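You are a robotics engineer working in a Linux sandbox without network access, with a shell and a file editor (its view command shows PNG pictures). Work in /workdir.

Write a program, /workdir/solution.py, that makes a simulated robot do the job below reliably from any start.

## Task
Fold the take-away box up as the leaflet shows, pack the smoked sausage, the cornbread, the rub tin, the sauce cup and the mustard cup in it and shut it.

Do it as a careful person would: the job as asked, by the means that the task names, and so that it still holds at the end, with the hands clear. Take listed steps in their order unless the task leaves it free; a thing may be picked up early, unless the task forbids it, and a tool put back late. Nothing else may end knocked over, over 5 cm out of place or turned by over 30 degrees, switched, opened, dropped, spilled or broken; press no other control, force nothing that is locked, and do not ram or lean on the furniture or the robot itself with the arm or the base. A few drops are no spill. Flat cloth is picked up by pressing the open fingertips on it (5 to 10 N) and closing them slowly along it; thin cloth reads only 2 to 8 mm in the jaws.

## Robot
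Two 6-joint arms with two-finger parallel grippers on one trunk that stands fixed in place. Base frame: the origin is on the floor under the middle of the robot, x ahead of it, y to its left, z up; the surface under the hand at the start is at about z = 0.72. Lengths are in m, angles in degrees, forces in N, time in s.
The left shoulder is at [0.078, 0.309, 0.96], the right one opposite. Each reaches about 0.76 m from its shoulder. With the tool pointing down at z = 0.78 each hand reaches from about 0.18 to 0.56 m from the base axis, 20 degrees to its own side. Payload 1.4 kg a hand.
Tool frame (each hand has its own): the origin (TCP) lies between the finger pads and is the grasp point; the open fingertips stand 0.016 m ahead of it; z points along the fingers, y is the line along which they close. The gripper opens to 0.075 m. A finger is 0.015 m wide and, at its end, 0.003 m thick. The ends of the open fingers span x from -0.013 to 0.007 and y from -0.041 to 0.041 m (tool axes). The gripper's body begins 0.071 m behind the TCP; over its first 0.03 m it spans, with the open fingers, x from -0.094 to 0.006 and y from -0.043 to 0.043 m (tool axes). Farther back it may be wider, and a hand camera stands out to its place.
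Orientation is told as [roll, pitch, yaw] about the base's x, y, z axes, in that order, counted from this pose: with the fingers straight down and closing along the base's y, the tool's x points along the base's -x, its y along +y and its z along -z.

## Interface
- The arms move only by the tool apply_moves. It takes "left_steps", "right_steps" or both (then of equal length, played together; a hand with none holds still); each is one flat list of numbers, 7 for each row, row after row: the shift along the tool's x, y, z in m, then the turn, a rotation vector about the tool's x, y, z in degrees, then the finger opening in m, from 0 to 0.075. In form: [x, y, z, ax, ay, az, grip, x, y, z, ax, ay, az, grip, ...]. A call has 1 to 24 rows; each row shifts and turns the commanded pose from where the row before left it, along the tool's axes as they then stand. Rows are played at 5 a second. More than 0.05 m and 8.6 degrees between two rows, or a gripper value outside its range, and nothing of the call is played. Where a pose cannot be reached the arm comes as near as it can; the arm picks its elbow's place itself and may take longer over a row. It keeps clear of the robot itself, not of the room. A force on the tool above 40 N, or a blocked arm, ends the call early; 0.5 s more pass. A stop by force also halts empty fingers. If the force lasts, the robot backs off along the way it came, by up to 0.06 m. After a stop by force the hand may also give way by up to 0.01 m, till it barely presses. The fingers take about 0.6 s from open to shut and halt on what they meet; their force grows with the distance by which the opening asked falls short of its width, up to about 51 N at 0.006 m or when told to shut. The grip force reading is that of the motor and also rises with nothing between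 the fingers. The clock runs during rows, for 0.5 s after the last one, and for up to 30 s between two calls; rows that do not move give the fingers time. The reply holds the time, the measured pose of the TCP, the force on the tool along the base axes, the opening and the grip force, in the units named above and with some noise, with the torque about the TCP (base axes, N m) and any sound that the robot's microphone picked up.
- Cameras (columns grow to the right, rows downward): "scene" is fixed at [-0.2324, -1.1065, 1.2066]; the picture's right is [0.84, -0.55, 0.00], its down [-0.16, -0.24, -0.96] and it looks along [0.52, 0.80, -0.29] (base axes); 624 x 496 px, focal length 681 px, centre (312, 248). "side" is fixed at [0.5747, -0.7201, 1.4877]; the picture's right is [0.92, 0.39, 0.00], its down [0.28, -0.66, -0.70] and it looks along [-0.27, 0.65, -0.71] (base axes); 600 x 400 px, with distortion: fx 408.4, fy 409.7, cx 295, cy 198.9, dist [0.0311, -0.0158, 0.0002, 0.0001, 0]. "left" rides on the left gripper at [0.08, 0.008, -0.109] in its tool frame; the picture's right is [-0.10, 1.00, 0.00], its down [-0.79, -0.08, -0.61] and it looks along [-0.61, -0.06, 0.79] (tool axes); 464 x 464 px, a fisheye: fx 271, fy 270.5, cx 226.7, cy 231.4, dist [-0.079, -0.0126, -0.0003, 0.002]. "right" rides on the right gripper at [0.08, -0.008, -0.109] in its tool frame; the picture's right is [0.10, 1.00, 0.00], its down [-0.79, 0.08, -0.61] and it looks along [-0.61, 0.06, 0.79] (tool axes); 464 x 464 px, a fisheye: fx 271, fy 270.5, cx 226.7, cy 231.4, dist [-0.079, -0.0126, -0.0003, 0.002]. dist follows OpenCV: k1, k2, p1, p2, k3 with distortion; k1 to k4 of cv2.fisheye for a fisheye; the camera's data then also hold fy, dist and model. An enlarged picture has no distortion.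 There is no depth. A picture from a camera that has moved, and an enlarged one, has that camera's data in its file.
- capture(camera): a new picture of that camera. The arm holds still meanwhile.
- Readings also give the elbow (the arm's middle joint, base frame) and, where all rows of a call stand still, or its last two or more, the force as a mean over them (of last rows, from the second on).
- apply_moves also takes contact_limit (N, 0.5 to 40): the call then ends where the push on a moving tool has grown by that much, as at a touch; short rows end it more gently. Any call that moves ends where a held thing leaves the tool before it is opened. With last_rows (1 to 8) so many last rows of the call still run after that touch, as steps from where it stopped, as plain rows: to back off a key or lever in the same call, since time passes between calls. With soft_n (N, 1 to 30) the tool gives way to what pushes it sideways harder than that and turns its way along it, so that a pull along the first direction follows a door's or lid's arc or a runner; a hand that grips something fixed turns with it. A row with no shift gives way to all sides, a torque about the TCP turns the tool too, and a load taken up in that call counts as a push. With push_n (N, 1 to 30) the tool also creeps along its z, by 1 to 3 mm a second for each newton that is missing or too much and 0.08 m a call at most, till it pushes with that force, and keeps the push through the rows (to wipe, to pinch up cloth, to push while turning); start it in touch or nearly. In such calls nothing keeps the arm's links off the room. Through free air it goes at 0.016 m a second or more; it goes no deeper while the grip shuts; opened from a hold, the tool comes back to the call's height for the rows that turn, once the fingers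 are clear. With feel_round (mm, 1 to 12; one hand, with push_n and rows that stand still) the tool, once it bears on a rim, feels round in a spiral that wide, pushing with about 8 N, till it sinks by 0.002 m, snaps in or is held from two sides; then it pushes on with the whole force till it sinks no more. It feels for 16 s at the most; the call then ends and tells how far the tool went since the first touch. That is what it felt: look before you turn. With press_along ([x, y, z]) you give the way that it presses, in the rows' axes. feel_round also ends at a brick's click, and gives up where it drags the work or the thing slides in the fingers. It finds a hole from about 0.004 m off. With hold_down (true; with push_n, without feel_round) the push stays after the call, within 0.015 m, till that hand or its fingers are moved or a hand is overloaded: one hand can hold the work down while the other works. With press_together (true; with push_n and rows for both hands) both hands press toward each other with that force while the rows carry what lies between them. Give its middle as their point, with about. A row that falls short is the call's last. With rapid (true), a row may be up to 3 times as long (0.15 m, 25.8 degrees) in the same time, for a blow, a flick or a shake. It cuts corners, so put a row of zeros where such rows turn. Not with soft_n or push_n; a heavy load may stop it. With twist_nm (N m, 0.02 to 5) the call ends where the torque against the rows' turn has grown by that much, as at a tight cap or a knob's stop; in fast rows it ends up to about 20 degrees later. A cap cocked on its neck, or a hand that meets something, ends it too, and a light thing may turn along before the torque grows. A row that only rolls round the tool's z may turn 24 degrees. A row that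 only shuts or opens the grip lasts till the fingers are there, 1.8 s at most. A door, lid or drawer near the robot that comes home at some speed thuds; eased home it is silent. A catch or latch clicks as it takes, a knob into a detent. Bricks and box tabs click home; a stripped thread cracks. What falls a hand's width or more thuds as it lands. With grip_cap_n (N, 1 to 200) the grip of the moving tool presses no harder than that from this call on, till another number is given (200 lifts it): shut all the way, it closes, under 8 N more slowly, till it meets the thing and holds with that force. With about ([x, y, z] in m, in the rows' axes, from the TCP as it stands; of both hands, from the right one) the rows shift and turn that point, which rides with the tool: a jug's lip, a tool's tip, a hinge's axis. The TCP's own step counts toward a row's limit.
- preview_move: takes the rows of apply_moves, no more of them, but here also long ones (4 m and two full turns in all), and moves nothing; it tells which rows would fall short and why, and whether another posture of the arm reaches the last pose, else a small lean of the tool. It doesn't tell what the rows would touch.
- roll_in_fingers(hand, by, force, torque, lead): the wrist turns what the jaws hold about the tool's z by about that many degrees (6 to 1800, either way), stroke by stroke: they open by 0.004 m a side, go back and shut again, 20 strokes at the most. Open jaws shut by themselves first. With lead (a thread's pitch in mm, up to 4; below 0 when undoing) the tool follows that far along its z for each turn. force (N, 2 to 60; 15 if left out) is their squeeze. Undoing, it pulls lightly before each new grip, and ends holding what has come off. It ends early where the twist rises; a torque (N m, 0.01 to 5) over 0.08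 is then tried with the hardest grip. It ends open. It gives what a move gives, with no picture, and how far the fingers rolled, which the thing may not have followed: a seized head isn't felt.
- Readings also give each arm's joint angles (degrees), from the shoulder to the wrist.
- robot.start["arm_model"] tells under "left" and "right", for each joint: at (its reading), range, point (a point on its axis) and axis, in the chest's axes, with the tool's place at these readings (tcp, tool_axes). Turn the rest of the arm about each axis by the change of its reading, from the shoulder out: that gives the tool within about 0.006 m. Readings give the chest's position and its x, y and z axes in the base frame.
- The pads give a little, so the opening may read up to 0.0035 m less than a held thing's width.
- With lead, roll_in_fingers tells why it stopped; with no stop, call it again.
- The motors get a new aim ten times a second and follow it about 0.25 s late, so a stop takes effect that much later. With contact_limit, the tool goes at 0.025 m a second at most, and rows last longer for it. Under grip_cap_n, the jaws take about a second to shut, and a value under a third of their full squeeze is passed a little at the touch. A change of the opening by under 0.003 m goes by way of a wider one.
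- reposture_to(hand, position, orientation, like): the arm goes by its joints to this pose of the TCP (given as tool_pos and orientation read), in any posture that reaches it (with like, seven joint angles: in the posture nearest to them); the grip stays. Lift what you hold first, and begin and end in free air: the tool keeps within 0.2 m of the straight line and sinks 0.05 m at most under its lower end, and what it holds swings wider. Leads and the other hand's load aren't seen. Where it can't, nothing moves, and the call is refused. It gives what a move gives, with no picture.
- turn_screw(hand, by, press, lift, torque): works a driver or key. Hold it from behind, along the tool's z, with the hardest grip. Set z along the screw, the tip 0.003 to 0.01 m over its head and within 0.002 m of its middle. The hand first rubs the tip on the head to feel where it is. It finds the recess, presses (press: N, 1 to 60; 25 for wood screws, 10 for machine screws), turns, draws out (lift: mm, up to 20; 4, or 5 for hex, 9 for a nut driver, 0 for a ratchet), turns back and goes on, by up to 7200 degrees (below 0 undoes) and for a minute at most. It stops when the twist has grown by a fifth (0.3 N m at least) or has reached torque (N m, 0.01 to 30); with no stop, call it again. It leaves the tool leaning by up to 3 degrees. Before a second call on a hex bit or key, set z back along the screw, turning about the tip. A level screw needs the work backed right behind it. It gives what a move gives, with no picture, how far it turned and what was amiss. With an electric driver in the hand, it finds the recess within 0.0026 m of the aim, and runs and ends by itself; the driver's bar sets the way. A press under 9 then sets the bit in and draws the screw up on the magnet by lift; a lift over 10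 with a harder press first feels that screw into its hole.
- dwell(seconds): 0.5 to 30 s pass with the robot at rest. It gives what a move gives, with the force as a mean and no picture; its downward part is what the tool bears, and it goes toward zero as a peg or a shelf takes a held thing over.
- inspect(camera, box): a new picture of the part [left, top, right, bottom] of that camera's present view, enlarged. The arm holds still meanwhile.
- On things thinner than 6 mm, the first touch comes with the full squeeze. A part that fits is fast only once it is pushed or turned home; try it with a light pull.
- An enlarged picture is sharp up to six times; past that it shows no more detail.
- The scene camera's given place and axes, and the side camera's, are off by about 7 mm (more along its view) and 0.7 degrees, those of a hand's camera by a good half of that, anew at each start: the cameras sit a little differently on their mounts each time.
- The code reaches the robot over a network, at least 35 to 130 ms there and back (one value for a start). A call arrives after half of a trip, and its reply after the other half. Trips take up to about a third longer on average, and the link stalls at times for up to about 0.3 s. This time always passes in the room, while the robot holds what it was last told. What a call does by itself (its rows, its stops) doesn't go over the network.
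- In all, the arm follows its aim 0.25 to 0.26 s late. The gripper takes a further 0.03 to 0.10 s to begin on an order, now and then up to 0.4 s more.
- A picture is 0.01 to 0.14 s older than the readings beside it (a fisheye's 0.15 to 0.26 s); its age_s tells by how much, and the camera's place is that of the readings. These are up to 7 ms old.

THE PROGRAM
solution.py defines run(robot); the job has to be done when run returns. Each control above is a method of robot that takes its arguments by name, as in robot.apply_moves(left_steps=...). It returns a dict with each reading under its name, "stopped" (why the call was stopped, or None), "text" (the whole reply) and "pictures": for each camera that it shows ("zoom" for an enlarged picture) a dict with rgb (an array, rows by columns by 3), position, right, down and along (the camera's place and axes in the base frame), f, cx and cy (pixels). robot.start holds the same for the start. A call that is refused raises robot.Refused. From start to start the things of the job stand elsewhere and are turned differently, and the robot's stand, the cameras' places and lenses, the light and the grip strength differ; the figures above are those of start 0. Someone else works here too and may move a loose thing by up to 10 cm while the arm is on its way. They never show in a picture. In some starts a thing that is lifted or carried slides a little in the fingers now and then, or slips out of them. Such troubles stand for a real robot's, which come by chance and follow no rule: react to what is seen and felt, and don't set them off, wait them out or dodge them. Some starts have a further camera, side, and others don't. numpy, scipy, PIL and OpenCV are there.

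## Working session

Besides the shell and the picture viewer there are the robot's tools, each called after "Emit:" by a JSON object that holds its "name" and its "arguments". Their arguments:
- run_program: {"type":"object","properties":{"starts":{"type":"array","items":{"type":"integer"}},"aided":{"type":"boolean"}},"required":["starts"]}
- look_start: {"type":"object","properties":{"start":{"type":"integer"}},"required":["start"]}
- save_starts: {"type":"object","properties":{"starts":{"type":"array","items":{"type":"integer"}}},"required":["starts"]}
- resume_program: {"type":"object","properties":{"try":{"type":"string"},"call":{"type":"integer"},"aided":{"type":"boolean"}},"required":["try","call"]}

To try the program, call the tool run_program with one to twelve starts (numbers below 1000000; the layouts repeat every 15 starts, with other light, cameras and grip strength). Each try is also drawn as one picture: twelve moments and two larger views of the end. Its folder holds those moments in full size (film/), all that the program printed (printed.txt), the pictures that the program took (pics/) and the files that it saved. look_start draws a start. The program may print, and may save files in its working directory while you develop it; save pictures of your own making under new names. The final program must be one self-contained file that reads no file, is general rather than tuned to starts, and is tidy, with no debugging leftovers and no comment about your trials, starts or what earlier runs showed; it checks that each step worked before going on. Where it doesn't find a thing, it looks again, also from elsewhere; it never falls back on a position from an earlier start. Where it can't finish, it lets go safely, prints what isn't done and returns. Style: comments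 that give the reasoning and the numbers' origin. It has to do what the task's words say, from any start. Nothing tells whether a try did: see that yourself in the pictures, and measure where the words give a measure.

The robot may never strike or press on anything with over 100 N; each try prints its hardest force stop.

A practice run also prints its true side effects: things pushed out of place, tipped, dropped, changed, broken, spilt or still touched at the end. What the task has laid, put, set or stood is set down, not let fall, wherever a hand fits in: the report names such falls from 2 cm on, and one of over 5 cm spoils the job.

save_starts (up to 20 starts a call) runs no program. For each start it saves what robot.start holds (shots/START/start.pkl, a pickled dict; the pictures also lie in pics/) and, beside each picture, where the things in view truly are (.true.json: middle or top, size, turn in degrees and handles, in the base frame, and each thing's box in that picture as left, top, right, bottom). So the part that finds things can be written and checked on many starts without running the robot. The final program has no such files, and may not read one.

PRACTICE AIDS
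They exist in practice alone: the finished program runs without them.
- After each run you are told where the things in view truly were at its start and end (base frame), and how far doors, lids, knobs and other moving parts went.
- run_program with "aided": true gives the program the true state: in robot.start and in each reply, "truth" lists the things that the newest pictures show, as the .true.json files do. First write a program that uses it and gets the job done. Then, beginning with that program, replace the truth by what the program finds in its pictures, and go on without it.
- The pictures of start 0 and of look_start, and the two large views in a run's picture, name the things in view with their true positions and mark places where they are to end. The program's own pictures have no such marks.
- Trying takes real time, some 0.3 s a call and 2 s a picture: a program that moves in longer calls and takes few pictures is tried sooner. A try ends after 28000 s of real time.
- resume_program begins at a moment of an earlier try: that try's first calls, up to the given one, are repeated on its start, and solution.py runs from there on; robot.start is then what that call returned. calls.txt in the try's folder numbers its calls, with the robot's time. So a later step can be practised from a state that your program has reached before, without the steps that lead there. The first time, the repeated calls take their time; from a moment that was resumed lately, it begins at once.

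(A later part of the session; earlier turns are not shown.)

```bash
cd /workdir; cat src/job.py
```

```text
# ---------------------------------------------------------------- getting about and looking

ATTITUDES = attitudes()
LEAN = np.degrees(np.arccos(np.clip(-ATTITUDES[:, 2, 2], -1, 1)))
# The angles at which a crease may be found; the others go from 0 to 100.
SPAN = {'side': (0, 125), 'front ear': (-48, 100), 'back ear': (-48, 100), 'wing': (0, 115), 'back': (0, 92), 'lid': (-12, 92)}
SURE = 12


class Bench:
    """The two arms, and what is known of the box and the things round it."""

    def __init__(self, robot):
        self.rig = Rig(robot)
        self.sight = Sight(self.rig.arms)
        self.B = np.eye(4)
        self.angles = {name: 0.0 for name in PANELS if name != 'floor'}
        self.fixed, self.bare, self.rough = [], None, False
        self.goods, self.stowed = {}, set()

    def card(self, without=(), **angles):
        return slabs(self.B, {**self.angles, **angles}, without)

    def hinge(self, name, **angles):
        """Frame of a crease: origin on it, x along the parent panel outward, z the parent's inner normal, y along it."""
        parent, point, out, _ = PANELS[name]
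        return self.B @ unfold({**self.angles, **angles})[parent] @ pose([*point, CARD / 2], turn(2, np.arctan2(out[1], out[0])))

    def inland(self, p):
        """How far inside the bare table these points lie."""
        cells = np.clip(np.rint((p[..., :2] - GRID[0, 0, :2]) / CELL).astype(int), 0, np.array(self.bare.shape) - 1)
        return self.bare[cells[..., 0], cells[..., 1]]

    def home(self, arm):
        return ik(pose([0.3, -0.36 * arm.s, 0.95], DOWN), arm.s)[0]

    def obstacles(self):
        return self.card() + self.fixed + [GOODS[name].cuboid(T) for name, T in self.goods.items()]

    def travel(self, arm, goal, grip=None):
        other = self.rig.other(arm)
        way = route(arm, goal, self.obstacles(), balls(other.qd, other.s, other.grip))
        if way is None:
            raise Trouble('no free way for the %s arm' % arm.side)
        for q in way:
            arm.swing(q, grip=grip)
        self.rig.run()

    def bring(self, *plans):
        """Takes the arms to the first poses of their plans; an arm without one makes way if it has to."""
        rig = self.rig
        rig.run()
        if rig.adrift:
            self.resync()
        things = self.obstacles()
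        now = {arm: balls(arm.qd, arm.s, arm.grip) for arm in rig.arms}
        goal, grips = {plan.arm: plan.q[0] for plan in plans}, {plan.arm: plan.grip for plan in plans}
        for arm in rig.arms:
            if arm not in goal and arm_gap(now[arm], plans[0].C).min() < 0.07:
                goal[arm] = self.home(arm)
        for order in ([*goal], [*goal][::-1]):
            where, ways = dict(now), []
            for arm in order:
                there = balls(goal[arm], arm.s, grips.get(arm, arm.grip))
                ways.append(route(arm, goal[arm], things, where[rig.other(arm)]) if arm_gap(there, where[rig.other(arm)]) > 0.01 else None)
                where[arm] = there
                if ways[-1] is None:
                    break
            else:
                for arm, way in zip(order, ways):
                    for q in way:
                        arm.swing(q, grip=grips.get(arm))
                    rig.run()
                return
        for arm in sorted(rig.arms, key=lambda arm: -arm.aim[2, 3]):
            self.travel(arm, self.home(arm))
        for plan in plans:
            self.travel(plan.arm, plan.q[0], plan.grip)

    def recover(self):
        """After a step that went wrong: both hands let go and rise, and their commands are set anew."""
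        rig = self.rig
        for arm in rig.arms:
            arm.rows, arm.qd, arm.push = [], arm.q, np.zeros(3)
            arm.stay(3, grip=min(arm.width + 0.03, OPEN) if arm.width > 0.001 else 0)
            T = arm.T
            rises = [pose(h * UP + d * unit([0.06, -0.3 * arm.s, T[2, 3]] - T[:3, 3])) @ T for h in (max(0.85 - T[2, 3], 0.01), 0.05) for d in (0, 0.03, 0.07)]
            arm.line(next((U for U in rises if ik(U, arm.s)[1] > 0.03), T), v=0.1)
        try:
            rig.run(grip_cap_n=200)
        except Trouble:
            pass
        self.resync()

    def resync(self):
        for arm in self.rig.arms:
            self.rig.sync(arm, [pose(h * UP) @ fk(arm.qs, arm.s) for h in (0.005, 0.02, 0.04)] + [fk(self.home(arm), arm.s)])
        self.rig.adrift = False

    def shot(self, arm):
        self.rig.rest()
        return arm, arm.qs, View(self.rig.call('capture', camera=arm.side)['pictures'][arm.side], None)

    def believe(self, x, P):
        self.sight.x, self.sight.P, self.B = x, P, box_pose(x[12:])
        for arm in self.rig.arms:
            off = x[self.sight.joints(arm)]
            arm.qd, arm.off = arm.qd + off - arm.off, off

    def adopt(self, match):
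        self.believe(match.x, match.P)
        self.angles = {name: angle * (abs(angle) > 3) for name, angle in match.angles.items()}

    def fit(self, shot, without=(), place=None, **guess):
        """Creases that have been folded creep and get knocked, so their angles are fitted along with the box's pose."""
        angles = {**self.angles, **guess}
        spreads = {name: 7 if name in guess else 2 * bool(angle) for name, angle in angles.items()}
        if angles['back']:
            spreads['lid'] = max(spreads['lid'], 4)
        return self.sight.weigh(shot, angles, spreads, without, place)

    def locate(self, shot, without=(), reaches=(0.02, 0.045, 0.07)):
        """The best match of the box in a picture, sought farther and farther from where it was. A true one mostly scores
        over 25 with four marks in five found; a false one seldom reaches 10."""
        best, rng = self.fit(shot, without), np.random.default_rng(0)
        for reach in reaches:
            if best.score > 20 and best.share > 0.7:
                break
            places = self.sight.x[12:] + rng.normal(size=(int(reach ** 2 * 1e4) + 3, 3)) * [reach, reach, 4 * reach]
            found = max((self.fit(shot, without, place) for place in places), key=lambda match: match.score)
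            if found.score > max(best.score + 5, SURE):
                best = found
        return best

    def look(self, arm):
        """Sets the box's pose right for this hand, in the middle of a step."""
        self.sight.loosen(0.002, 0.6)
        before, match = self.B, self.locate(self.shot(arm), reaches=(0.02, 0.045))
        if match.score > SURE:
            self.adopt(match)
        if match.score < -3 or norm(self.B[:3, 3] - before[:3, 3]) > 0.025:
            raise Trouble('the box is not where it was')

    def vantage(self, name, eyes):
        """Points a hand at a panel from where it shows well, and from another side than the earlier eyes. Returns the arm."""
        target = apply(self.B @ unfold(self.angles)[name], [*np.mean(PANELS[name][3], 0), 0])
        T, plans = np.concatenate([tip_at(target, ATTITUDES[LEAN < 40][::5], [0, 0, d]) for d in (0.15, 0.2)]), []
        for arm in self.rig.arms:
            ways = unit(apply(T, MOUNTS[arm.s][:3, 3]) - target)
            alike = np.max([np.clip(ways @ unit(eye - target), 0, 1) ** 6 for eye in eyes] + [0 * ways[:, 0]], 0)
            for plan in options(arm, T[:, None], OPEN, 4 * alike + 0.5 * (np.arange(len(T)) >= len(T) / 2), [self.card()], self.fixed, 10):
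                marks = Marks(apply(inv(self.B) @ plan.T[0], MOUNTS[arm.s][:3, 3]), self.angles)
                plan.cost += 2 - 0.2 * min((marks.panel == name).sum(), 10) + 2 * effort(plan)
                plans.append(plan)
        if not plans:
            raise Trouble('no hand gets to look at the ' + name)
        plan = alone(plans)[1]
        self.bring(plan)
        return plan.arm

    def watch(self, target, distance, eyes=(), side=UP):
        """Points a hand at a spot from about that side, and not from where the earlier eyes were. Returns the arm."""
        T, plans = np.concatenate([tip_at(target, ATTITUDES[::3], [0, 0, d]) for d in (distance, distance + 0.07)]), []
        for arm in self.rig.arms:
            ways = unit(apply(T, MOUNTS[arm.s][:3, 3]) - target)
            alike = np.max([np.clip(ways @ unit(eye - target), 0, 1) ** 20 for eye in eyes] + [0 * ways[:, 0]], 0)
            cost = 3 * alike + 8 * (1 - ways @ unit(side)) + 0.5 * (np.arange(len(T)) >= len(T) / 2)
            plans += options(arm, T[:, None], OPEN, cost, [self.card()], self.fixed, 60)
        for plan in plans:
            plan.cost += 3 * effort(plan)
        if alone(plans)[0] > 20:
            raise Trouble('no hand gets to look at %s' % target.round(2))
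        plan = alone(plans)[1]
        self.bring(plan)
        return plan.arm

    def measure(self, arm, name, unsure=()):
        """Finds the box, and the angle that a crease has kept by trying it all over its span. Where the arm's picture
        leaves that open, or no arm is given, a hand goes to look from elsewhere."""
        low, high = SPAN.get(name.rstrip('+-'), (0, 100))
        grid, eyes, found = np.arange(low, high + 1.0), [], False
        belief = 1.5 * np.exp(-((grid - self.angles.get(name, 0)) / 15) ** 2)
        for _ in range(4):
            arm = self.vantage(name, eyes) if eyes or not arm else arm
            self.sight.loosen(0.002, 0.6)
            shot = self.shot(arm)
            eyes.append(self.sight.camera(*shot[:2])[:3, 3])
            match = self.locate(shot, [name, *unsure])
            if match.score < SURE:
                continue
            found = True
            if name == 'floor':
                return self.adopt(match)
            self.believe(match.x, self.sight.P)
            fits = [self.fit(shot, unsure, **{name: angle}) for angle in grid[::12]]
            scores = np.max([f.score - 0.5 * (grid - f.angles[name]) ** 2 / (f.spreads[name] ** 2 + 7) for f in fits], 0)
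            belief += np.maximum(scores, scores.max() - 12)
            angle = grid[belief.argmax()]
            self.adopt(min(fits, key=lambda f: abs(f.angles[name] - angle) - f.score / 2))
            self.angles[name] = angle * (abs(angle) > 3)
            if belief.max() - belief[np.abs(grid - angle) > 9].max() > 3:
                return
        if not found:
            raise Trouble('the box is not to be seen')

    def lookout(self, arm, inward, height=1.05):
        """A pose high over the table, turned that many degrees toward the other arm."""
        R = RZ(inward * arm.s)
        return pose(np.array([0.06, -0.3 * arm.s, height]) + 0.3 * R[:, 0], R @ RY(-12) @ DOWN)

    def survey(self):
        """Finds the cameras' mounts, the blank, the joints' offsets and what else stands on the table."""
        rig, sight = self.rig, self.sight
        shots = [(arm, arm.qs, View(rig.robot.start['pictures'][arm.side], None)) for arm in rig.arms]
        for arm in rig.arms:
            rig.sync(arm, [self.lookout(arm, a, h) for h in (1.05, 1.0) for a in (-28, -10, 10)])
        for rounds in (((-28, 38), (38, -28)), ((0, 12), (-50, 55))):
            for turns in rounds:
                for arm, inward in zip(rig.arms, turns):
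                    arm.swing(ik(self.lookout(arm, inward), arm.s)[0])
                shots += [self.shot(arm) for arm in rig.arms]
            for arm in rig.arms:
                mounts = [find_mount(view, arm.s, arm.width) for by, _, view in shots if by is arm]
                sight.mounts[arm.s] = max(mounts, key=lambda mount: mount[1])[0]
            fits = [(self.fit(shot, place=place), shot) for shot in shots[2:] for place in spot_blank(self.posed(shot))]
            match, first = max(fits, key=lambda fit: fit[0].score)
            if match.score > 30:
                break
        if match.score < SURE:
            raise Trouble('the blank is not to be seen')
        self.adopt(match)
        for shot in shots[::-1]:
            match = self.fit(shot)
            if shot is not first and match.score > SURE:
                self.adopt(match)
        views = [self.posed(shot) for shot in shots]
        self.fixed, self.bare = map_table(views)
        for name in GOODS:
            agree, T = max((found for view in views for found in sightings(view, name)), key=lambda found: found[0], default=(0, None))
            if agree > 0.6:
                self.goods[name] = T

    def posed(self, shot):
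        arm, qs, view = shot
        view.T = self.sight.camera(arm, qs)
        return view


# ---------------------------------------------------------------- folding

REACH = {'side': 0.053, 'inner': 0.0507, 'wing': 0.045, 'flap': 0.046}
NOTHING = (np.inf,)
GOOD = 3.0
PIN, SLIDE = 13, 7
CREASE = 0.004
TWISTED = 35
CHAIN, CREASED, LOCKED = ('front', 'top', 'inner'), 22, (90, 83, 97)
TUCK = {'front ear': 151, 'back ear': 158}


def ray(a):
    """In a crease's frame, the way that a panel points at that angle (radians)."""
    return np.stack([np.cos(a), 0 * a, np.sin(a)], -1)


class Folder(Bench):
    def holds(self, arm, spots, card, widths=(OPEN,)):
        """Ways to pin the flat card with the fingertips."""
        R = (self.B[:3, :3] @ RZ(np.arange(0, 360, 15))[:, None] @ RY([0, 15, -15, 30, -30, 45, -45]) @ DOWN).reshape(-1, 3, 3)
        p = apply(self.B, [[[*spot, h] for h in (0.085, CARD)] for spot in spots])
        T = tip_at(p[:, None], R[None, :, None]).reshape(-1, 2, 4, 4)
        cost = np.tile(0.5 * (1 - R[:, 2, 2] ** 2), len(spots)) + np.repeat(short(self.inland(p[:, 1]), 0.04, 0.055), len(R))
        return [plan for width in widths for plan in
                options(arm, T, width, cost + 3 * (OPEN - width), [[], card], self.fixed, 700, self.B, [0 * UP, -PIN * UP])]

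    def with_hold(self, plans, spots, card, widths=(OPEN,)):
        """The best of these plans for one arm together with a way for the other to pin the box, on one of the spots."""
        if not plans:
            return NOTHING
        other = self.rig.other(plans[0].arm)
        if self.rough:
            # A hand pins well up to 0.5 m from its arm's column.
            return (alone(plans)[0] + short(0.58 - norm(apply(self.B, np.c_[spots, np.zeros(len(spots))]) - [0.06, -0.3 * other.s, TABLE]).min(), 0, 0.08),)
        return pair(plans, self.holds(other, spots, card, widths))

    def press(self, plan):
        self.look(plan.arm)
        T = self.B @ plan.T[1]
        plan.arm.line(pose(0.01 * UP) @ T).line(T, v=0.04).stay(2, push=-3 * UP, at=TIP).stay(3, push=-PIN * UP)

    def check_pinned(self, arm):
        if apply(arm.T, TIP)[2] > TABLE + 0.012 or arm.force[2] < 0.4 * -arm.push[2]:
            raise Trouble('the %s hand does not pin the card' % arm.side)

    def lift(self, plan):
        plan.arm.stay(2, push=np.zeros(3)).line(self.B @ plan.T[0])
        self.rig.run()

    def plan_pinch(self, name, roll=36):
        H, r = self.hinge(name), REACH[name.rstrip('+-')]
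        # The inner fingertip's place and the jaws' opening: over the panel, down, rolled, and at the end of the fold.
        inside, widths = r + 0.007 - OPEN, np.array([OPEN, OPEN, 0.05, 0.015])
< truncated lines 305-569 >
...for plan in plans:
                way = between(self.B, goal, np.arange(1, n + 1) / n) @ plan.T[1]
                plan.arm.stay(2, push=SLIDE * (0.45 * unit(apply(way[-1], TIP) - apply(plan.arm.aim, TIP)) - UP))
                for T in way:
                    plan.arm.line(T, n=1)
            for _ in range(4):
                self.rig.run()
                lags = [(apply(plan.arm.aim, TIP) - apply(plan.arm.T, TIP)) * [1, 1, 0] for plan in plans]
                if max(map(norm, lags)) < 0.008:
                    break
                for plan, lag in zip(plans, lags):
                    push = plan.arm.push + 200 * lag
                    plan.arm.stay(4, push=plan.arm.most(plan.arm.qd, push * np.r_[[min(1, 14 / norm(push[:2]))] * 2, 1], TIP))
            for plan in plans:
                plan.arm.stay(2, push=-SLIDE * UP)
            self.rig.run()
            after = np.array([apply(plan.arm.T, TIP) for plan in plans])
            R = turn(2, np.angle((after[1] - after[0]) @ [1, 1j, 0] / ((before[1] - before[0]) @ [1, 1j, 0])))
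            D = pose(after.mean(0) - R @ before.mean(0), R)
        else:
            self.look(arm)
            arm.line(self.B @ plans[0].T[1], v=0.1)
            self.rig.settle(arm)
            before = arm.T
            self.rig.clamp(arm)
            arm.line(pose(0.002 * UP) @ goal @ plans[0].T[1], v=0.08, w=15)
            self.rig.settle(arm)
            D = arm.T @ inv(before) if arm.width > 0.001 else np.eye(4)
        self.note('slid', *[plan.arm for plan in plans])
        B = D @ self.B
        self.believe(np.r_[self.sight.x[:12], B[:2, 3], np.arctan2(B[1, 0], B[0, 0])], self.sight.P)
        for plan in plans:
            plan.arm.stay(2, grip=plan.grip, push=0 * UP).shift(0.07 * UP)
        self.sight.loosen(0.01, 3)
        self.measure(arm, 'floor')

    def ear_grip(self, name, lean, flip):
        """The ear's crease, and the tool's pose on the ear in that frame."""
        side = PANELS[name][0]
        H = self.hinge(name, **{side: np.clip(self.angles[side] + 2, 70, 87)})
        up = np.sign(H[2, 1])
        return H, tip_at(np.array([0.036, 0.006 * up, 0]), RZ(lean) @ RX(90 * up) @ RZ(flip))

    def ear_spots(self, name):
        return [(0, -np.sign(PANELS[name][2][1]) * d) for d in (0.0, 0.03, 0.06, 0.12, 0.17) if d < 0.1 or not self.angles['front']]

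    def plan_ear(self, name):
        """The wrist hasn't the travel for every twist, so an ear that stands back may be straightened first."""
        leans, flips = np.tile([0, 12, -12, 24, -24], 2), np.repeat([0, 180], 5)
        H, G = self.ear_grip(name, leans, flips)
        first, card = self.angles[name], [self.card([name])] * 7
        spots = self.ear_spots(name)
        first = max(first, 10) if self.rough else first
        twists = {arm: [] for arm in self.rig.arms}
        # How far the jaws are ahead of the ear as they close, where the twist ends, and what that choice costs.
        for lead, end, toll in ((20, 115, 0), (35, 115, 0.4), (35, 95, 0.8), (20, 75, 1.5))[:3 + (first < 0)]:
            T = H @ pose([0, 0, 0], RY(-np.linspace(first + lead, end, 6))) @ G[:, None]
            down = tip_at(apply(H @ pose([0, 0, 0], RY(-first - 5)) @ G, TIP), T[:, 0, :3, :3])[:, None]
            T = np.concatenate([pose(0.05 * UP) @ down, down, T[:, 1:]], 1)
            for arm in self.rig.arms:
                for twist in options(arm, T, np.r_[0.04, 0.04, [0.003] * 5], toll + (leans / 40) ** 2, card, self.fixed, frame=self.B):
                    twist.choice = leans[twist.index], flips[twist.index], lead, end
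                    twists[arm].append(twist)
        return min((self.with_hold(plans, spots, card[0]) for plans in twists.values()), key=lambda b: b[0])

    def fold_ear(self, name, twist, hold):
        """Grips an ear from above and twists it round its crease; a push would tip the side wall in instead."""
        arm, (*choice, lead, end) = twist.arm, twist.choice
        self.bring(hold, twist)
        self.press(hold)
        self.look(arm)
        (H, G), first = self.ear_grip(name, *choice), self.angles[name]
        at = lambda a: H @ pose([0, 0, 0], RY(-a)) @ G
        arm.line(tip_at(apply(at(first + 5), TIP), at(first + lead)[:3, :3]), v=0.1)
        self.rig.settle(arm)
        self.note('ready', arm, hold.arm)
        arm.line(at(first + lead), n=3, grip=0.0).stay(1)
        for a in np.linspace(first + lead, end, int((end - first) / 8))[1:]:
            arm.line(at(a), n=1)
        self.rig.run()
        self.note('twisted', arm)
        self.rig.call('dwell', seconds=2)
        kept = 0.55 * (end - 8) + 0.3 * min(first, 0)
        for a in np.linspace(end, kept, 9)[1:]:
            arm.line(at(a), n=1)
        arm.stay(1, grip=0.025).shift(0.05 * UP)
        self.rig.run()
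        self.lift(hold)
        self.angles[name] = kept
        self.measure(arm, name)

    def tuck_poses(self, name, R, angles):
        """Tool poses (one row of them for each orientation R, in the ear's crease frame) and openings at which one finger
        has pushed the ear round to these angles, 42 mm from its crease, while the other backs the side wall."""
        H, a = self.hinge(name), rad(angles)
        x = 0.042 * np.cos(a) + 0.0075 + CARD / 2 * np.sin(a)
        z = 0.042 * np.sin(a) - CARD / 2 * np.cos(a) - 0.006 * np.clip(3 * np.cos(a), 0, 1)
        widths = np.where(angles < 90, 0.045, z + CARD / 2)
        return H @ tip_at(np.c_[x, 0 * a + 0.006 * np.sign(H[2, 1]), z - widths / 2], R[:, None]), widths

    def plan_tuck(self, name):
        up = np.sign(self.hinge(name)[2, 1])
        leans = np.array([(along, across) for along in (0, 15, -15, 30, -30) for across in (0, 10, -10)])
        R = np.concatenate([RZ(leans[:, 0]) @ RY(twist) @ RX(90 * up + leans[:, 1]) @ RZ(flip) for flip in (0, 180) for twist in (0, 20, -20)])
        T, widths = self.tuck_poses(name, R, np.linspace(max(self.angles[name], TWISTED) - 25, TUCK[name[:-1]], 5))
        T, card = np.concatenate([pose(0.05 * UP) @ T[:, :1], T], 1), self.card([name, PANELS[name][0]])
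        cost = np.tile(((leans / [40, 15]) ** 2).sum(1), 6) + np.tile(np.repeat([0, 0.7, 0.7], len(leans)), 2)
        best = NOTHING
        for arm in self.rig.arms:
            tucks = options(arm, T, np.r_[widths[0], widths], cost, [card] * 6, self.fixed, frame=self.B)
            for tuck in tucks:
                tuck.choice = R[tuck.index]
            best = min(best, self.with_hold(tucks, self.ear_spots(name), self.card()), key=lambda b: b[0])
        return best

    def tuck_ear(self, name, tuck, hold):
        """Pushes a creased ear on and closes the jaws over it and its wall, so that it stays square."""
        arm, end = tuck.arm, TUCK[name[:-1]]
        self.bring(hold, tuck)
        self.press(hold)
        self.look(arm)
        first, kept = self.angles[name], 0.6 * (end - 8)
        end += 1.5 * np.clip(kept - first, 0, 6) * (first > kept - 12)
        angles = np.r_[np.linspace(first - 25, end, int((end - first) / 10) + 4), np.linspace(end, kept - 15, 6)]
        (T,), widths = self.tuck_poses(name, tuck.choice[None], angles)
        arm.line(T[0], v=0.1)
        self.rig.settle(arm)
        for U, width in zip(T[1:-6], widths[1:]):
            arm.line(U, n=1, grip=width)
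        self.rig.run()
        self.note('tucked', arm)
        self.rig.call('dwell', seconds=3)
        for U, width in zip(T[-5:], widths[-5:]):
            arm.line(U, n=1, grip=width)
        arm.shift(0.05 * UP)
        self.rig.run()
        self.lift(hold)
        self.angles[name] = kept
        self.measure(arm, name)

    def curl(self, R, slant):
        """The stroke that raises the front wall or, once that is creased, rolls it over: for each orientation R the tool's
        poses, and the openings and pushes. Till near the end the hand slants back by so many degrees, which leaves room
        for the other one."""
        first = [self.angles[n] for n in CHAIN]
        edge = apply(unfold(self.angles)['inner'], [0, -0.1997, 0])[2]
        met = np.clip(1000 * (REACH['inner'] - edge) + 5, 14, 46)
        give = np.array([42, 22]) if met > 30 else np.add(first[1:], 10)
        # Angles of the three creases; the tip's distance from the inner crease (mm); the push (N) and its slope below level.
        # An unbroken crease takes half as much again as a broken one, so the wall is lifted rather than pushed at first:
        # that gives the front crease the longer lever.
        if self.angles['front'] < CREASED:
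            knots = np.array([[*first, met, 2.5, -20], [20, *0.65 * give, met, 4, -30], [45, *0.9 * give, met, 3.5, -15],
                              [66, *give, met - 1, 3, 0], [84, *give, met - 3, 3, 12]])
        else:
            knots = np.array([[*first, 30, 2, -10], [60, 40, 18, 30, 3.2, 5], [82, 48, 22, 28, 4, 25], [90, 60, 24, 26, 6, 60],
                              [90, 85, 28, 26, 7, 95], [90, 90, 48, 32, 7, 125], [90, 90, 68, 42, 7, 135]])
        knots[:, :3] = np.minimum(np.maximum(knots[:, :3], first), [90, 90, 68])
        states = np.array([np.interp(np.arange(0, len(knots) - 0.9, 1 / 3), np.arange(len(knots)), k) for k in knots.T]).T
        ahead, T, widths, forces = self.B[:3, 1], [], [], []
        for *bends, r, force, slope in states:
            total, back = sum(bends), rv(rad(slant) * np.interp(sum(bends), [200, 250], [1, 0]) * self.B[:3, 0])
            lead = self.sweep(self.hinge('inner', **dict(zip(CHAIN, bends))), back @ R, REACH['inner'], [bends[2]],
                              overlap=REACH['inner'] - r / 1000, thick=0.0015)[:, 0]
            tip, across = apply(inv(self.B), apply(lead[0], TIP)), back @ ahead
            # The jaws open on the way, so that the rear finger comes down outside the front wall.
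            rear = (tip[1] + np.interp(total, [210, 245], [0.122, 0.105])) / (across @ ahead)
            widths.append(0 if self.angles['front'] < CREASED else min(rear, OPEN) if total > 170 else np.interp(total, [95, 170], [0, 0.068]))
            T.append(pose(-across * (widths[-1] / 2 + 0.0015)) @ lead)
            forces.append(force * (ahead * np.cos(rad(slope)) - UP * np.sin(rad(slope))))
        return np.stack(T, 1), np.array(widths), forces

    def behind(self, T):
        """Where the finger comes down before the stroke: farther off where the wall stands, for that is known less well."""
        return pose(-np.interp(sum(self.angles[n] for n in CHAIN), [15, 50], [0.008, 0.028]) * self.B[:3, 1]) @ T

    def plan_front(self):
        leans = np.array([0, 12, -12, 24, -24, 36, -36])
        R = np.concatenate([self.B[:3, :3] @ RY(leans) @ RZ(flip) @ DOWN for flip in (0, 180)])
        best = NOTHING
        for arm in self.rig.arms:
            strokes = []
            for slant in (14, 28):
                T, widths, forces = self.curl(R, slant)
                ready = self.behind(T[:, :1])
                ways = np.concatenate([pose(0.07 * UP) @ ready, ready, T[:, ::3]], 1)
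                cost = np.tile((leans / 40) ** 2, 2) + (slant if self.angles['front'] >= CREASED else 28 - slant) / 60
                for stroke in options(arm, ways, np.r_[widths[0], widths[0], widths[::3]], cost, [self.card(CHAIN)] * ways.shape[1], self.fixed,
                                      40, self.B, [0 * UP] * 2 + forces[::3]):
                    stroke.choice = self.B[:3, :3].T @ R[stroke.index], slant
                    strokes.append(stroke)
            spots = [(x, y) for x in (0, 0.03, -0.03) for y in (0.035, 0.06)]
            best = min(best, self.with_hold(strokes, spots, self.card(CHAIN), (OPEN, 0.03)), key=lambda b: b[0])
        return best

    def roll_front(self, stroke, hold):
        """A first stroke of one fingertip creases the front wall. A second one stands it up and curls the inner wall over;
        the other finger then backs the front wall while the jaws squeeze the inner wall home."""
        arm, ahead = stroke.arm, self.B[:3, 1]
        self.bring(hold, stroke)
        self.press(hold)
        self.look(arm)
        (T,), widths, forces = self.curl((self.B[:3, :3] @ stroke.choice[0])[None], stroke.choice[1])
        if sum(self.angles[n] for n in CHAIN) > 240:
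            # The inner wall is down already, its tabs on the floor beside their slots.
            arm.line(pose(0.06 * UP) @ T[-1], grip=0.05).line(T[-1], v=0.08)
            return self.lock_front(arm, T[-1], hold)
        self.approach(arm, self.behind(T[0]))
        self.rig.run()
        self.note('ready', arm, hold.arm)
        self.check_pinned(hold.arm)
        arm.line(T[0], v=0.04, push=2.5 * ahead)
        for i in range(1, len(T)):
            arm.line(T[i], n=1, grip=widths[i], push=forces[i])
            if i % 3 == 0:
                self.rig.run()
                self.note('curl %d' % (i // 3), arm)
                if norm(apply(arm.T, TIP) - apply(T[i], TIP)) > 0.023:
                    raise Trouble('the front wall does not follow the finger')
        if self.angles['front'] >= CREASED:
            return self.lock_front(arm, T[-1], hold)
        self.rig.call('dwell', seconds=3)
        for U in T[-3:5:-2]:
            arm.line(U, n=1, push=0 * UP)
        arm.shift(-0.035 * ahead).shift(0.04 * UP)
        self.lift(hold)
        self.angles.update(front=42, top=max(self.angles['top'], 22), inner=8)
        self.measure(arm, 'front', CHAIN[1:])
        self.measure(arm, 'top', CHAIN[2:])

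    def lock_front(self, arm, T, hold):
        middle = [apply(inv(self.B) @ T, TIP)[0], -0.0855, 0.011]
        at = lambda roll: tip_at(apply(self.B, middle), rv(rad(roll) * self.B[:3, 0]) @ T[:3, :3])
        arm.line(at(0), n=4, grip=0.004, push=0 * UP)
        self.rig.run(grip_cap_n=20)
        self.note('closing', arm)
        # The two tabs click into their slots when the wall is squeezed upright and then drawn down or pushed in.
        # Each try gives the squeeze (N), the hand's roll (degrees), and the push down and inward (N).
        for cap, roll, down, inward in ((20, 4, 0, 0), (40, 5, 0, 0), (40, -4, 0, 0), (40, 5, 0, 0), (15, 0, 18, 0), (40, 0, 6, 6),
                                        (40, 9, 0, 3), (15, -3, 18, 4), (40, -5, 5, 6), (12, 4, 18, -3)):
            if self.rig.clicks >= 2:
                break
            arm.line(at(roll), n=4, push=arm.most(arm.qd, inward * self.B[:3, 1] - down * UP, TIP)).stay(1)
            self.rig.run(grip_cap_n=cap)
            self.note('cap %d roll %d push %d %d' % (cap, roll, down, inward), arm)
        width = arm.width
        arm.stay(4, push=0 * UP).stay(1, grip=0.035).shift(0.07 * UP)
        self.rig.run(grip_cap_n=200)
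        self.lift(hold)
        if self.rig.clicks < 2:
            self.angles.update(zip(CHAIN, (88, 77, 100) if width < 0.018 else (55, 50, 35)))
            raise Trouble('the tabs have not clicked home')
        self.angles.update(zip(CHAIN, LOCKED))
        self.measure(arm, 'floor')
```

```bash
cd /workdir; sed -n 300,572p src/job.py
```

```text
    def plan_pinch(self, name, roll=36):
        H, r = self.hinge(name), REACH[name.rstrip('+-')]
        # The inner fingertip's place and the jaws' opening: over the panel, down, rolled, and at the end of the fold.
        inside, widths = r + 0.007 - OPEN, np.array([OPEN, OPEN, 0.05, 0.015])
        ways, costs = [], []
        for along in (0, -0.03, 0.03):
            bare = short(self.inland(apply(H, [inside + OPEN, along, 0])), 0.002, 0.012)
            spots = apply(H, [[inside, along, 0.07], [inside, along, 0], [inside, along, 0], [inside if name == 'inner' else -r, along, 0]])
            for lean in (0, -12, 12, -24, 24, -36, 36):
                for side in (1, -1):
                    R = H[:3, :3] @ RY([0, 0, -roll, -roll]) @ RX(lean) @ RZ(90 * side) @ DOWN
                    ways.append(tip_at(spots, R, TIP + np.outer(widths, [0, side / 2, 0])))
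                    costs.append((lean / 30) ** 2 + abs(along) * 5 + bare)
        ways = np.array(ways)
        pushes = np.outer([0, 22, 20, 16], -UP)
        card = self.card([name, 'top', 'front'], **{side: min(self.angles[side], 88) for side in ('side+', 'side-')})
        return alone([p for arm in self.rig.arms for p in options(arm, ways, widths, np.array(costs), [card] * 4, self.fixed, 8, self.B, pushes)])

    def pinch_up(self, name, plan, roll=30):
        """Lifts a flat panel with one hand: one fingertip pins the card inside the crease, the other squeezes
        the panel's cut edge and takes it along as the hand rolls."""
        arm, side = plan.arm, 1 - 2 * (plan.index % 2)
        H, T, inner = self.hinge(name), self.B @ plan.T[1], TIP + [0, side * OPEN / 2, 0]
        # A leaning fingertip lands on its corner, and the outer one has 3 mm farther to go than the inner.
        T = pose((0.0065 * abs(T[2, 0]) + 0.0015) * UP) @ T
        self.approach(arm, tip_at(apply(T, inner), rv(rad(2.3) * H[:3, 1]) @ T[:3, :3], inner))
        width = OPEN - 0.011
        pin = np.array([0, side * width / 2, 0])
        arm.stay(3, push=-5 * UP, at=TIP + 0.3 * pin).stay(1, grip=width)
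        self.rig.run(grip_cap_n=8)
        self.note('closed', arm)
        # From here on the aim is where the hand has got to, so that only the planned push bears on the card.
        spot, R = apply(arm.T, TIP + pin), arm.T[:3, :3]
        rolls = np.r_[0, 1.5, 3, 4.5, np.arange(6, roll + 1, 3)]
        poses = tip_at(spot, rv(-np.outer(rad(rolls), H[:3, 1])) @ R, TIP + pin)
        pushes = [arm.most(ik(U, arm.s)[0], -26 * UP, TIP + pin) for U in poses]
        arm.line(poses[0], n=3, push=pushes[0], at=TIP + 0.75 * pin).stay(1, grip=REACH[name.rstrip('+-')] - 0.006)
        # The pin slides on the card at about 0.65 of its push, and the edge slides off the pad under 11 N or so.
        self.rig.run(grip_cap_n=float(np.clip(0.56 * norm(pushes[0]), 11, 14)))
        self.note('shut P%.0f-%.0f lean%.0f' % (norm(pushes[0]), norm(pushes[-1]), np.degrees(np.arcsin(T[2, 0]))), arm)
        for a, U, push in zip(rolls[1:], poses[1:], pushes[1:]):
            arm.line(U, n=1, push=push, at=TIP + min(0.75 + a / 12, 1) * pin)
        self.rig.run()
        self.note('rolled', arm)
        if arm.squeeze > 3:
            self.rig.call('dwell', seconds=3)
            self.angles[name] = 17
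        arm.grip = OPEN
        arm.stay(2, push=0 * UP).shift(0.015 * UP + 0.008 * H[:3, 0])
        self.rig.run(grip_cap_n=200)
        arm.line(self.B @ plan.T[0])
        self.measure(arm, name)

    def crimp(self, name, plan, end, roll=36):
        """Folds a panel whose edge is off the table farther, with one hand: the inner fingertip pins the card, the outer
        finger carries the edge up as the hand rolls, and once the edge can slide on it the jaws close over the panel."""
        arm, side, r, first = plan.arm, 1 - 2 * (plan.index % 2), REACH[name.rstrip('+-')], self.angles[name]
        H = self.hinge(name)
        level = inv(H) @ self.B @ plan.T[1]
        along = apply(level, TIP)[1]
        placed = min(OPEN - 0.007 - r * np.cos(rad(first)), r + 0.004)
        d = placed - 0.005
        inner = lambda w: TIP + [0, side * w / 2, 0]
        height = lambda rho: CARD / 2 + 0.003 * np.sin(rad(max(rho, 0)))

        def width(bend, rho):
            """The opening at which the outer finger bears on the panel: with its face on the edge, later its tip on the face."""
            a, z, rho = rad(bend - rho), height(rho), rad(rho)
            if a < np.pi / 2:
                return r * np.cos(a) + CARD / 2 * np.sin(a) + d * np.cos(rho) - z * np.sin(rho)
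            return (CARD / 2 + d * np.sin(a + rho) + z * np.cos(a + rho)) / np.sin(a)

        def at(w, rho, h=0.0, d=d):
            return H @ tip_at(np.array([-d, along, height(rho) + h]), RY(-rho) @ level[:3, :3], inner(w))

        rhos = np.r_[-1, 1, np.linspace(4, roll, 8)]
        bends = rhos + np.degrees(np.arcsin(np.minimum(np.sin(rad(first)) + (d * np.sin(rad(rhos)) - 0.002) / r, np.sin(rad(max(first, 65))))))
        widths = [width(*pair) for pair in zip(bends, rhos)]
        arm.line(at(OPEN, -1, max(r * np.sin(rad(first)), 0.012) + 0.008, placed), grip=OPEN).line(at(OPEN, -1, 0.012, placed))
        if first < 30:
            self.rig.settle(arm)
        arm.line(at(OPEN, -1, 0, placed), v=0.05, push=-2 * UP, at=inner(OPEN))
        # The jaws close on the edge before the pin presses, for its friction would hold them open.
        arm.grip = widths[0] - 0.002
        pin = lambda w, rho: arm.most(ik(at(w, rho), arm.s)[0], -(21 if first < 45 else 15) * UP - H[:3, 0], inner(w))
        arm.line(at(arm.grip, -1, 0, placed), n=3).line(at(widths[0], -1), n=3, push=pin(widths[0], -1), at=inner(widths[0]))
        self.rig.run(grip_cap_n=12)
        self.note('pinned d%.0f w%.0f' % (d * 1e3, widths[0] * 1e3), arm)
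        arm.grip = widths[-1] - 0.008
        for w, rho in zip(widths[1:], rhos[1:]):
            arm.line(at(w, rho), n=1, at=inner(w), push=pin(w, rho))
        self.rig.run()
        self.note('rolled to %.0f w%.0f' % (bends[-1], widths[-1] * 1e3), arm)
        if bends[-1] > roll + 54 and end > roll + 90:
            # As far as the edge stays clear of the inner finger and the outer tip keeps a lever of 15 mm.
            A = rad(np.arange(roll + 90, end + 1))
            clear = d + (r * np.sin(A) - height(roll)) * np.tan(rad(roll)) + r * np.cos(A) > 0.001
            top = np.degrees(A[clear & (d * np.sin(rad(roll)) / np.sin(A - rad(roll)) > 0.012)].max(initial=A[0]))
            last = width(top, roll)
            for w in np.linspace(arm.grip, last, max(2, int((arm.grip - last) / 0.004) + 1))[1:]:
                arm.line(at(w, roll), n=1, grip=w, at=inner(w), push=-16 * UP)
            self.rig.run(grip_cap_n=16)
            self.note('closed to %.0f w%.0f' % (top, last * 1e3), arm)
            if top > end - 15:
                self.rig.call('dwell', seconds=5)
                self.note('held', arm)
        arm.line(at(OPEN, roll, 0.002), n=3, grip=OPEN, push=0 * UP).line(at(OPEN, roll / 2, 0.03)).line(at(OPEN, 0, 0.07))
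        self.rig.run(grip_cap_n=200)
        self.angles[name] = first + 15
        self.measure(arm, name)

    def sweep(self, H, R, reach, angles, along=0.0, overlap=0.013, thick=0.004):
        """Tool poses (one row of them for each orientation R) at which the shut fingertips have pushed a panel of
        that reach round its crease H to these angles: the finger's flank leads the edge, later its tip the face."""
        local = H[:3, :3].T @ R
        upward = np.arctan2(-local[:, 2, 2], -local[:, 0, 2])[:, None]
        a = rad(angles)
        b = np.maximum(a, upward)
        out = ray(b - np.pi / 2)
        stand_off = CARD / 2 + np.abs(out @ local[..., :2]) @ [0.0065, thick]
        p = reach * ray(a) - overlap * ray(b) + stand_off[..., None] * out + [0, along, 0]
        T = tip_at(apply(H, p), R[:, None])
        T[..., 2, 3] += np.maximum(0, TABLE + 0.003 + np.abs(T[..., 2, :2]) @ [0.0065, 0.003] - apply(T, TIP)[..., 2])
        return T

    def approach(self, arm, T):
        """Comes down to a pose near the table, setting the joints right while the tips are still free."""
        arm.line(pose(0.015 * UP) @ T)
        self.rig.settle(arm)
        arm.line(T, v=0.04)

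    def side_push(self, name, a, kept):
        """The push that bends a side wall to the angle a from the one it has kept. At first it points inward more than up,
        so that the edge doesn't slide off the finger; from 90 degrees on it is square to the wall."""
        need = CREASE * (a - max(kept, 0.5 * (a - 12))) / (REACH['side'] - 0.013 * (a > 90))
        up = rad(min(90 - a, np.interp(a, [20, 60, 90], [35, 25, 0])))
        return self.hinge(name)[:3, :3] @ [-np.cos(up), 0, np.sin(up)] * (1.5 + need / max(np.sin(rad(a) + up), 0.7))

    def side_stroke(self, H, R, angles, along):
        """A low edge sticks to the finger where it is met. From 55 degrees on the finger slides down the wall so as not
        to slip over it, and in the end it seeks the longer lever."""
        met = np.clip(REACH['side'] * np.sin(rad(min(angles[0], 90))) - 0.007, 0.006, 0.016)
        overlap = np.interp(angles, [55, 85, 100, 125], [met, 0.016, 0.016, 0.01])
        return self.sweep(H, R, REACH['side'], angles, along, overlap[:, None])

    def plan_side(self, name, end=160):
        H, angles = self.hinge(name), np.linspace(max(self.angles[name], 12), end, 6)
        local = H[:3, :3].T @ ATTITUDES
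        # The flank that meets the edge mustn't overhang it: the fingers' backs slope by 14 degrees, their webs by 45.
        overhang = np.degrees(np.arctan2(local[:, 0, 2], -local[:, 2, 2])) + 14 * np.abs(local[:, 0, 1]) + 45 * np.maximum(local[:, 0, 0], 0)
        use = (overhang < 20) & (np.arange(len(overhang)) % (1 + 2 * self.rough) == 0)
        R, cost = ATTITUDES[use], (LEAN[use] / 40) ** 2 + np.maximum(overhang[use] + 5, 0) / 25
        card = [self.card(**{name: a}) for a in angles[[0, 0, *range(6)]]]
        spots = apply(inv(self.B) @ H, [(-d, y, 0) for d in (0.1, 0.14) for y in (-0.045, 0, 0.045)])[:, :2]
        pushes = [0 * UP] * 2 + [1.15 * self.side_push(name, a, 0) for a in angles]
        best = NOTHING
        for arm in self.rig.arms:
            strokes = []
            for along in (0, 0.035, -0.035):
                T = self.side_stroke(H, R, angles, along)
                ready = pose(0.01 * H[:3, 0]) @ T[:, :1]
                T = np.concatenate([pose(0.075 * UP) @ ready, ready, T], 1)
                strokes += options(arm, T, 0.0, cost + abs(along) * 8, card, self.fixed, 2 if self.rough else 20, self.B, pushes)
            if strokes and min(p.cost for p in strokes) < best[0]:
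                best = min(best, self.with_hold(strokes, spots, card[-1] + card[0]), key=lambda b: b[0])
        return best

    def fold_side(self, name, stroke, hold, end=160):
        """Pushes a side wall, whose edge is off the table, far round its crease and holds it there while the crease sets.
        The finger goes by steps, never far ahead of the wall: else it slides down the wall's face to the crease."""
        arm = stroke.arm
        self.bring(hold, stroke)
        self.press(hold)
        self.look(arm)
        H, first, kept = self.hinge(name), self.angles[name], 0.61 * (end - 8)
        R, along = (self.B @ stroke.T[2])[:3, :3], apply(inv(H) @ self.B @ stroke.T[2], TIP)[1]
        at = lambda angles: self.side_stroke(H, R[None], np.r_[first, angles], along)[0, 1:]
        self.approach(arm, pose(0.01 * H[:3, 0]) @ at([first])[0])
        self.rig.run()
        self.note('ready', arm, hold.arm)
        self.check_pinned(hold.arm)
        pinned = apply(hold.arm.T, TIP)
        # For every angle: where the tip belongs, the way up the face that it bears on, and the way in which it pushes.
        grid, fingers = np.arange(186.0), -H[:3, :3].T @ R[:, 2]
        faces = rad(np.maximum(grid, np.degrees(np.arctan2(fingers[2], fingers[0]))))
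        tips, ups, ons = apply(at(grid), TIP), ray(faces) @ H[:3, :3].T, ray(faces + np.pi / 2) @ H[:3, :3].T
        arm.line(at([first])[0], n=3, push=-2.5 * H[:3, 0], at=TIP)
        hold.arm.stay(3)
        aim, felt, lift, extra, held, waits = first, max(int(first), 56), 0.0, 0.0, 0, 0
        for k in range(17):
            # The tip sticks once the load is on, so it is set right on the wall's face just before, at 128 degrees.
            goal = min(felt + 26, 128 if waits < 3 else end + 6)
            angles = np.r_[np.linspace(aim, goal, 3 + int(abs(goal - aim) / 10))[1:], [goal] * (4 if held else 1)]
            for aim, T in zip(angles, at(angles)):
                i = int(min(aim, felt + 15))
                push = self.side_push(name, i, first) + extra * ons[i]
                arm.line(pose(lift * ups[i]) @ T, n=1, push=arm.most(arm.qd, push, TIP))
                hold.arm.stay(1, push=-PIN * UP - 0.4 * push * [1, 1, 0])
            self.rig.run()
            slid = max((pinned - apply(hold.arm.T, TIP)) @ H[:3, 0], 0)
            beyond = apply(arm.T, TIP) + slid * H[:3, 0] - tips
            felt = int(max(np.argmax(np.r_[(beyond * ons).sum(1) < 0, True]) - 1, first))
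            low = -beyond[felt] @ ups[felt]
            self.note('aim %d felt %d low %.0f lift %.0f extra %.1f slid %.0f' % (aim, felt, low * 1e3, lift * 1e3, extra, slid * 1e3), arm)
            if slid > 0.02 or low > 0.032 or felt > min(aim + 40, 174) or felt < 60 + 5 * (k - 3) < 105:
                raise Trouble('the %s does not follow the finger' % name)
            if felt < 62:
                lift, felt = lift + 0.005, 56
                continue
            waits += 3 if felt > 114 and abs(low) < 0.004 else felt > 114
            lift = np.clip(lift + 0.7 * low, -0.008, 0.014)
            extra = np.clip(extra + 0.2 * (min(aim - 8, end) - felt), -3 - 9 * (held > 0), 14)
            # Past 137 degrees the wall's ears meet the flat end walls, and give way only by and by.
            held += felt > end - 6
            if held > 2:
                break
        A = np.linspace(min(aim, felt), kept - 12, 6)[1:]
        for a, T in zip(A, at(A)):
            arm.line(T, n=1, push=self.side_push(name, a, kept) * np.clip((a - kept) / 60, 0, 0.6))
        hold.arm.stay(3, push=-PIN * UP)
        arm.shift(0.06 * UP + 0.01 * H[:3, 0])
        self.rig.run()
        self.lift(hold)
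        self.angles[name] = kept
        ears = [ear + name[-1] for ear in TUCK]
        self.measure(arm, name, ears)
        for ear in ears:
            self.measure(arm, ear, [other for other in ears if other != ear])

    def wall_grips(self, name, y=0.0):
        """Tool poses that grip a standing side wall from above, 18 mm deep, leaning along it."""
        H = self.hinge(name) @ pose([0, 0, 0], RY(-self.angles[name]))
        R = (H[:3, :3] @ RZ([0, 15, -15, 30, -30, 45, -45])[:, None] @ RY(-90) @ RZ([90, -90])).reshape(-1, 3, 3)
        return tip_at(apply(H, [0.033, 0, 0]) + y * self.B[:3, 1], R)

    def plan_drag(self, goal):
        """A standing wall is a handle. A flat blank is slid by both hands, one on its floor and one on its lid."""
        D, walls = goal @ inv(self.B), [name for name in ('side+', 'side-') if self.angles[name] > 60]

        def ways(arm, T, width, card, push):
            T = np.stack([pose(0.07 * UP) @ T, T, D @ T, pose(0.07 * UP) @ D @ T], 1)
            return options(arm, T, width, 1 - T[:, 0, 2, 2] ** 2, [[], card, [], []], self.fixed, 30, self.B, np.outer([0, push, push, 0], -UP))

        if walls:
            return alone([plan for name in walls for arm in self.rig.arms for plan in ways(arm, self.wall_grips(name), 0.04, self.card([name]), 0)])
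        R = (RZ(np.arange(0, 360, 20))[:, None] @ RY([0, 15, -15, 30, -30, 45, -45]) @ DOWN).reshape(-1, 3, 3)
        ends = []
        for ys in ((-0.05, 0.01), (0.16, 0.23)):
            spots = apply(self.B, [(x, y, CARD) for x in (0, 0.06, -0.06) for y in ys])
            spots = spots[np.minimum(self.inland(spots), self.inland(apply(D, spots))) > 0.02]
            ends.append(tip_at(spots[:, None], R).reshape(-1, 4, 4))
        if not all(map(len, ends)):
            return NOTHING
        arms = self.rig.arms if self.B[1, 1] < 0 else self.rig.arms[::-1]
        return pair(*[ways(arm, T, 0.0, self.card(), PIN) for arm, T in zip(arms, ends)])

    def drag(self, goal, *plans):
        """Takes the box to the pose goal on the table."""
        self.bring(*plans)
        arm = plans[0].arm
        if len(plans) == 2:
            for plan in plans:
                self.press(plan)
            self.rig.run()
            for plan in plans:
                self.check_pinned(plan.arm)
            before = np.array([apply(plan.arm.T, TIP) for plan in plans])
            n = 2 + int(max(norm((goal @ plan.T[1] - self.B @ plan.T[1])[:3, 3]) for plan in plans) / 0.01)
            for plan in plans:
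                way = between(self.B, goal, np.arange(1, n + 1) / n) @ plan.T[1]
                plan.arm.stay(2, push=SLIDE * (0.45 * unit(apply(way[-1], TIP) - apply(plan.arm.aim, TIP)) - UP))
                for T in way:
```

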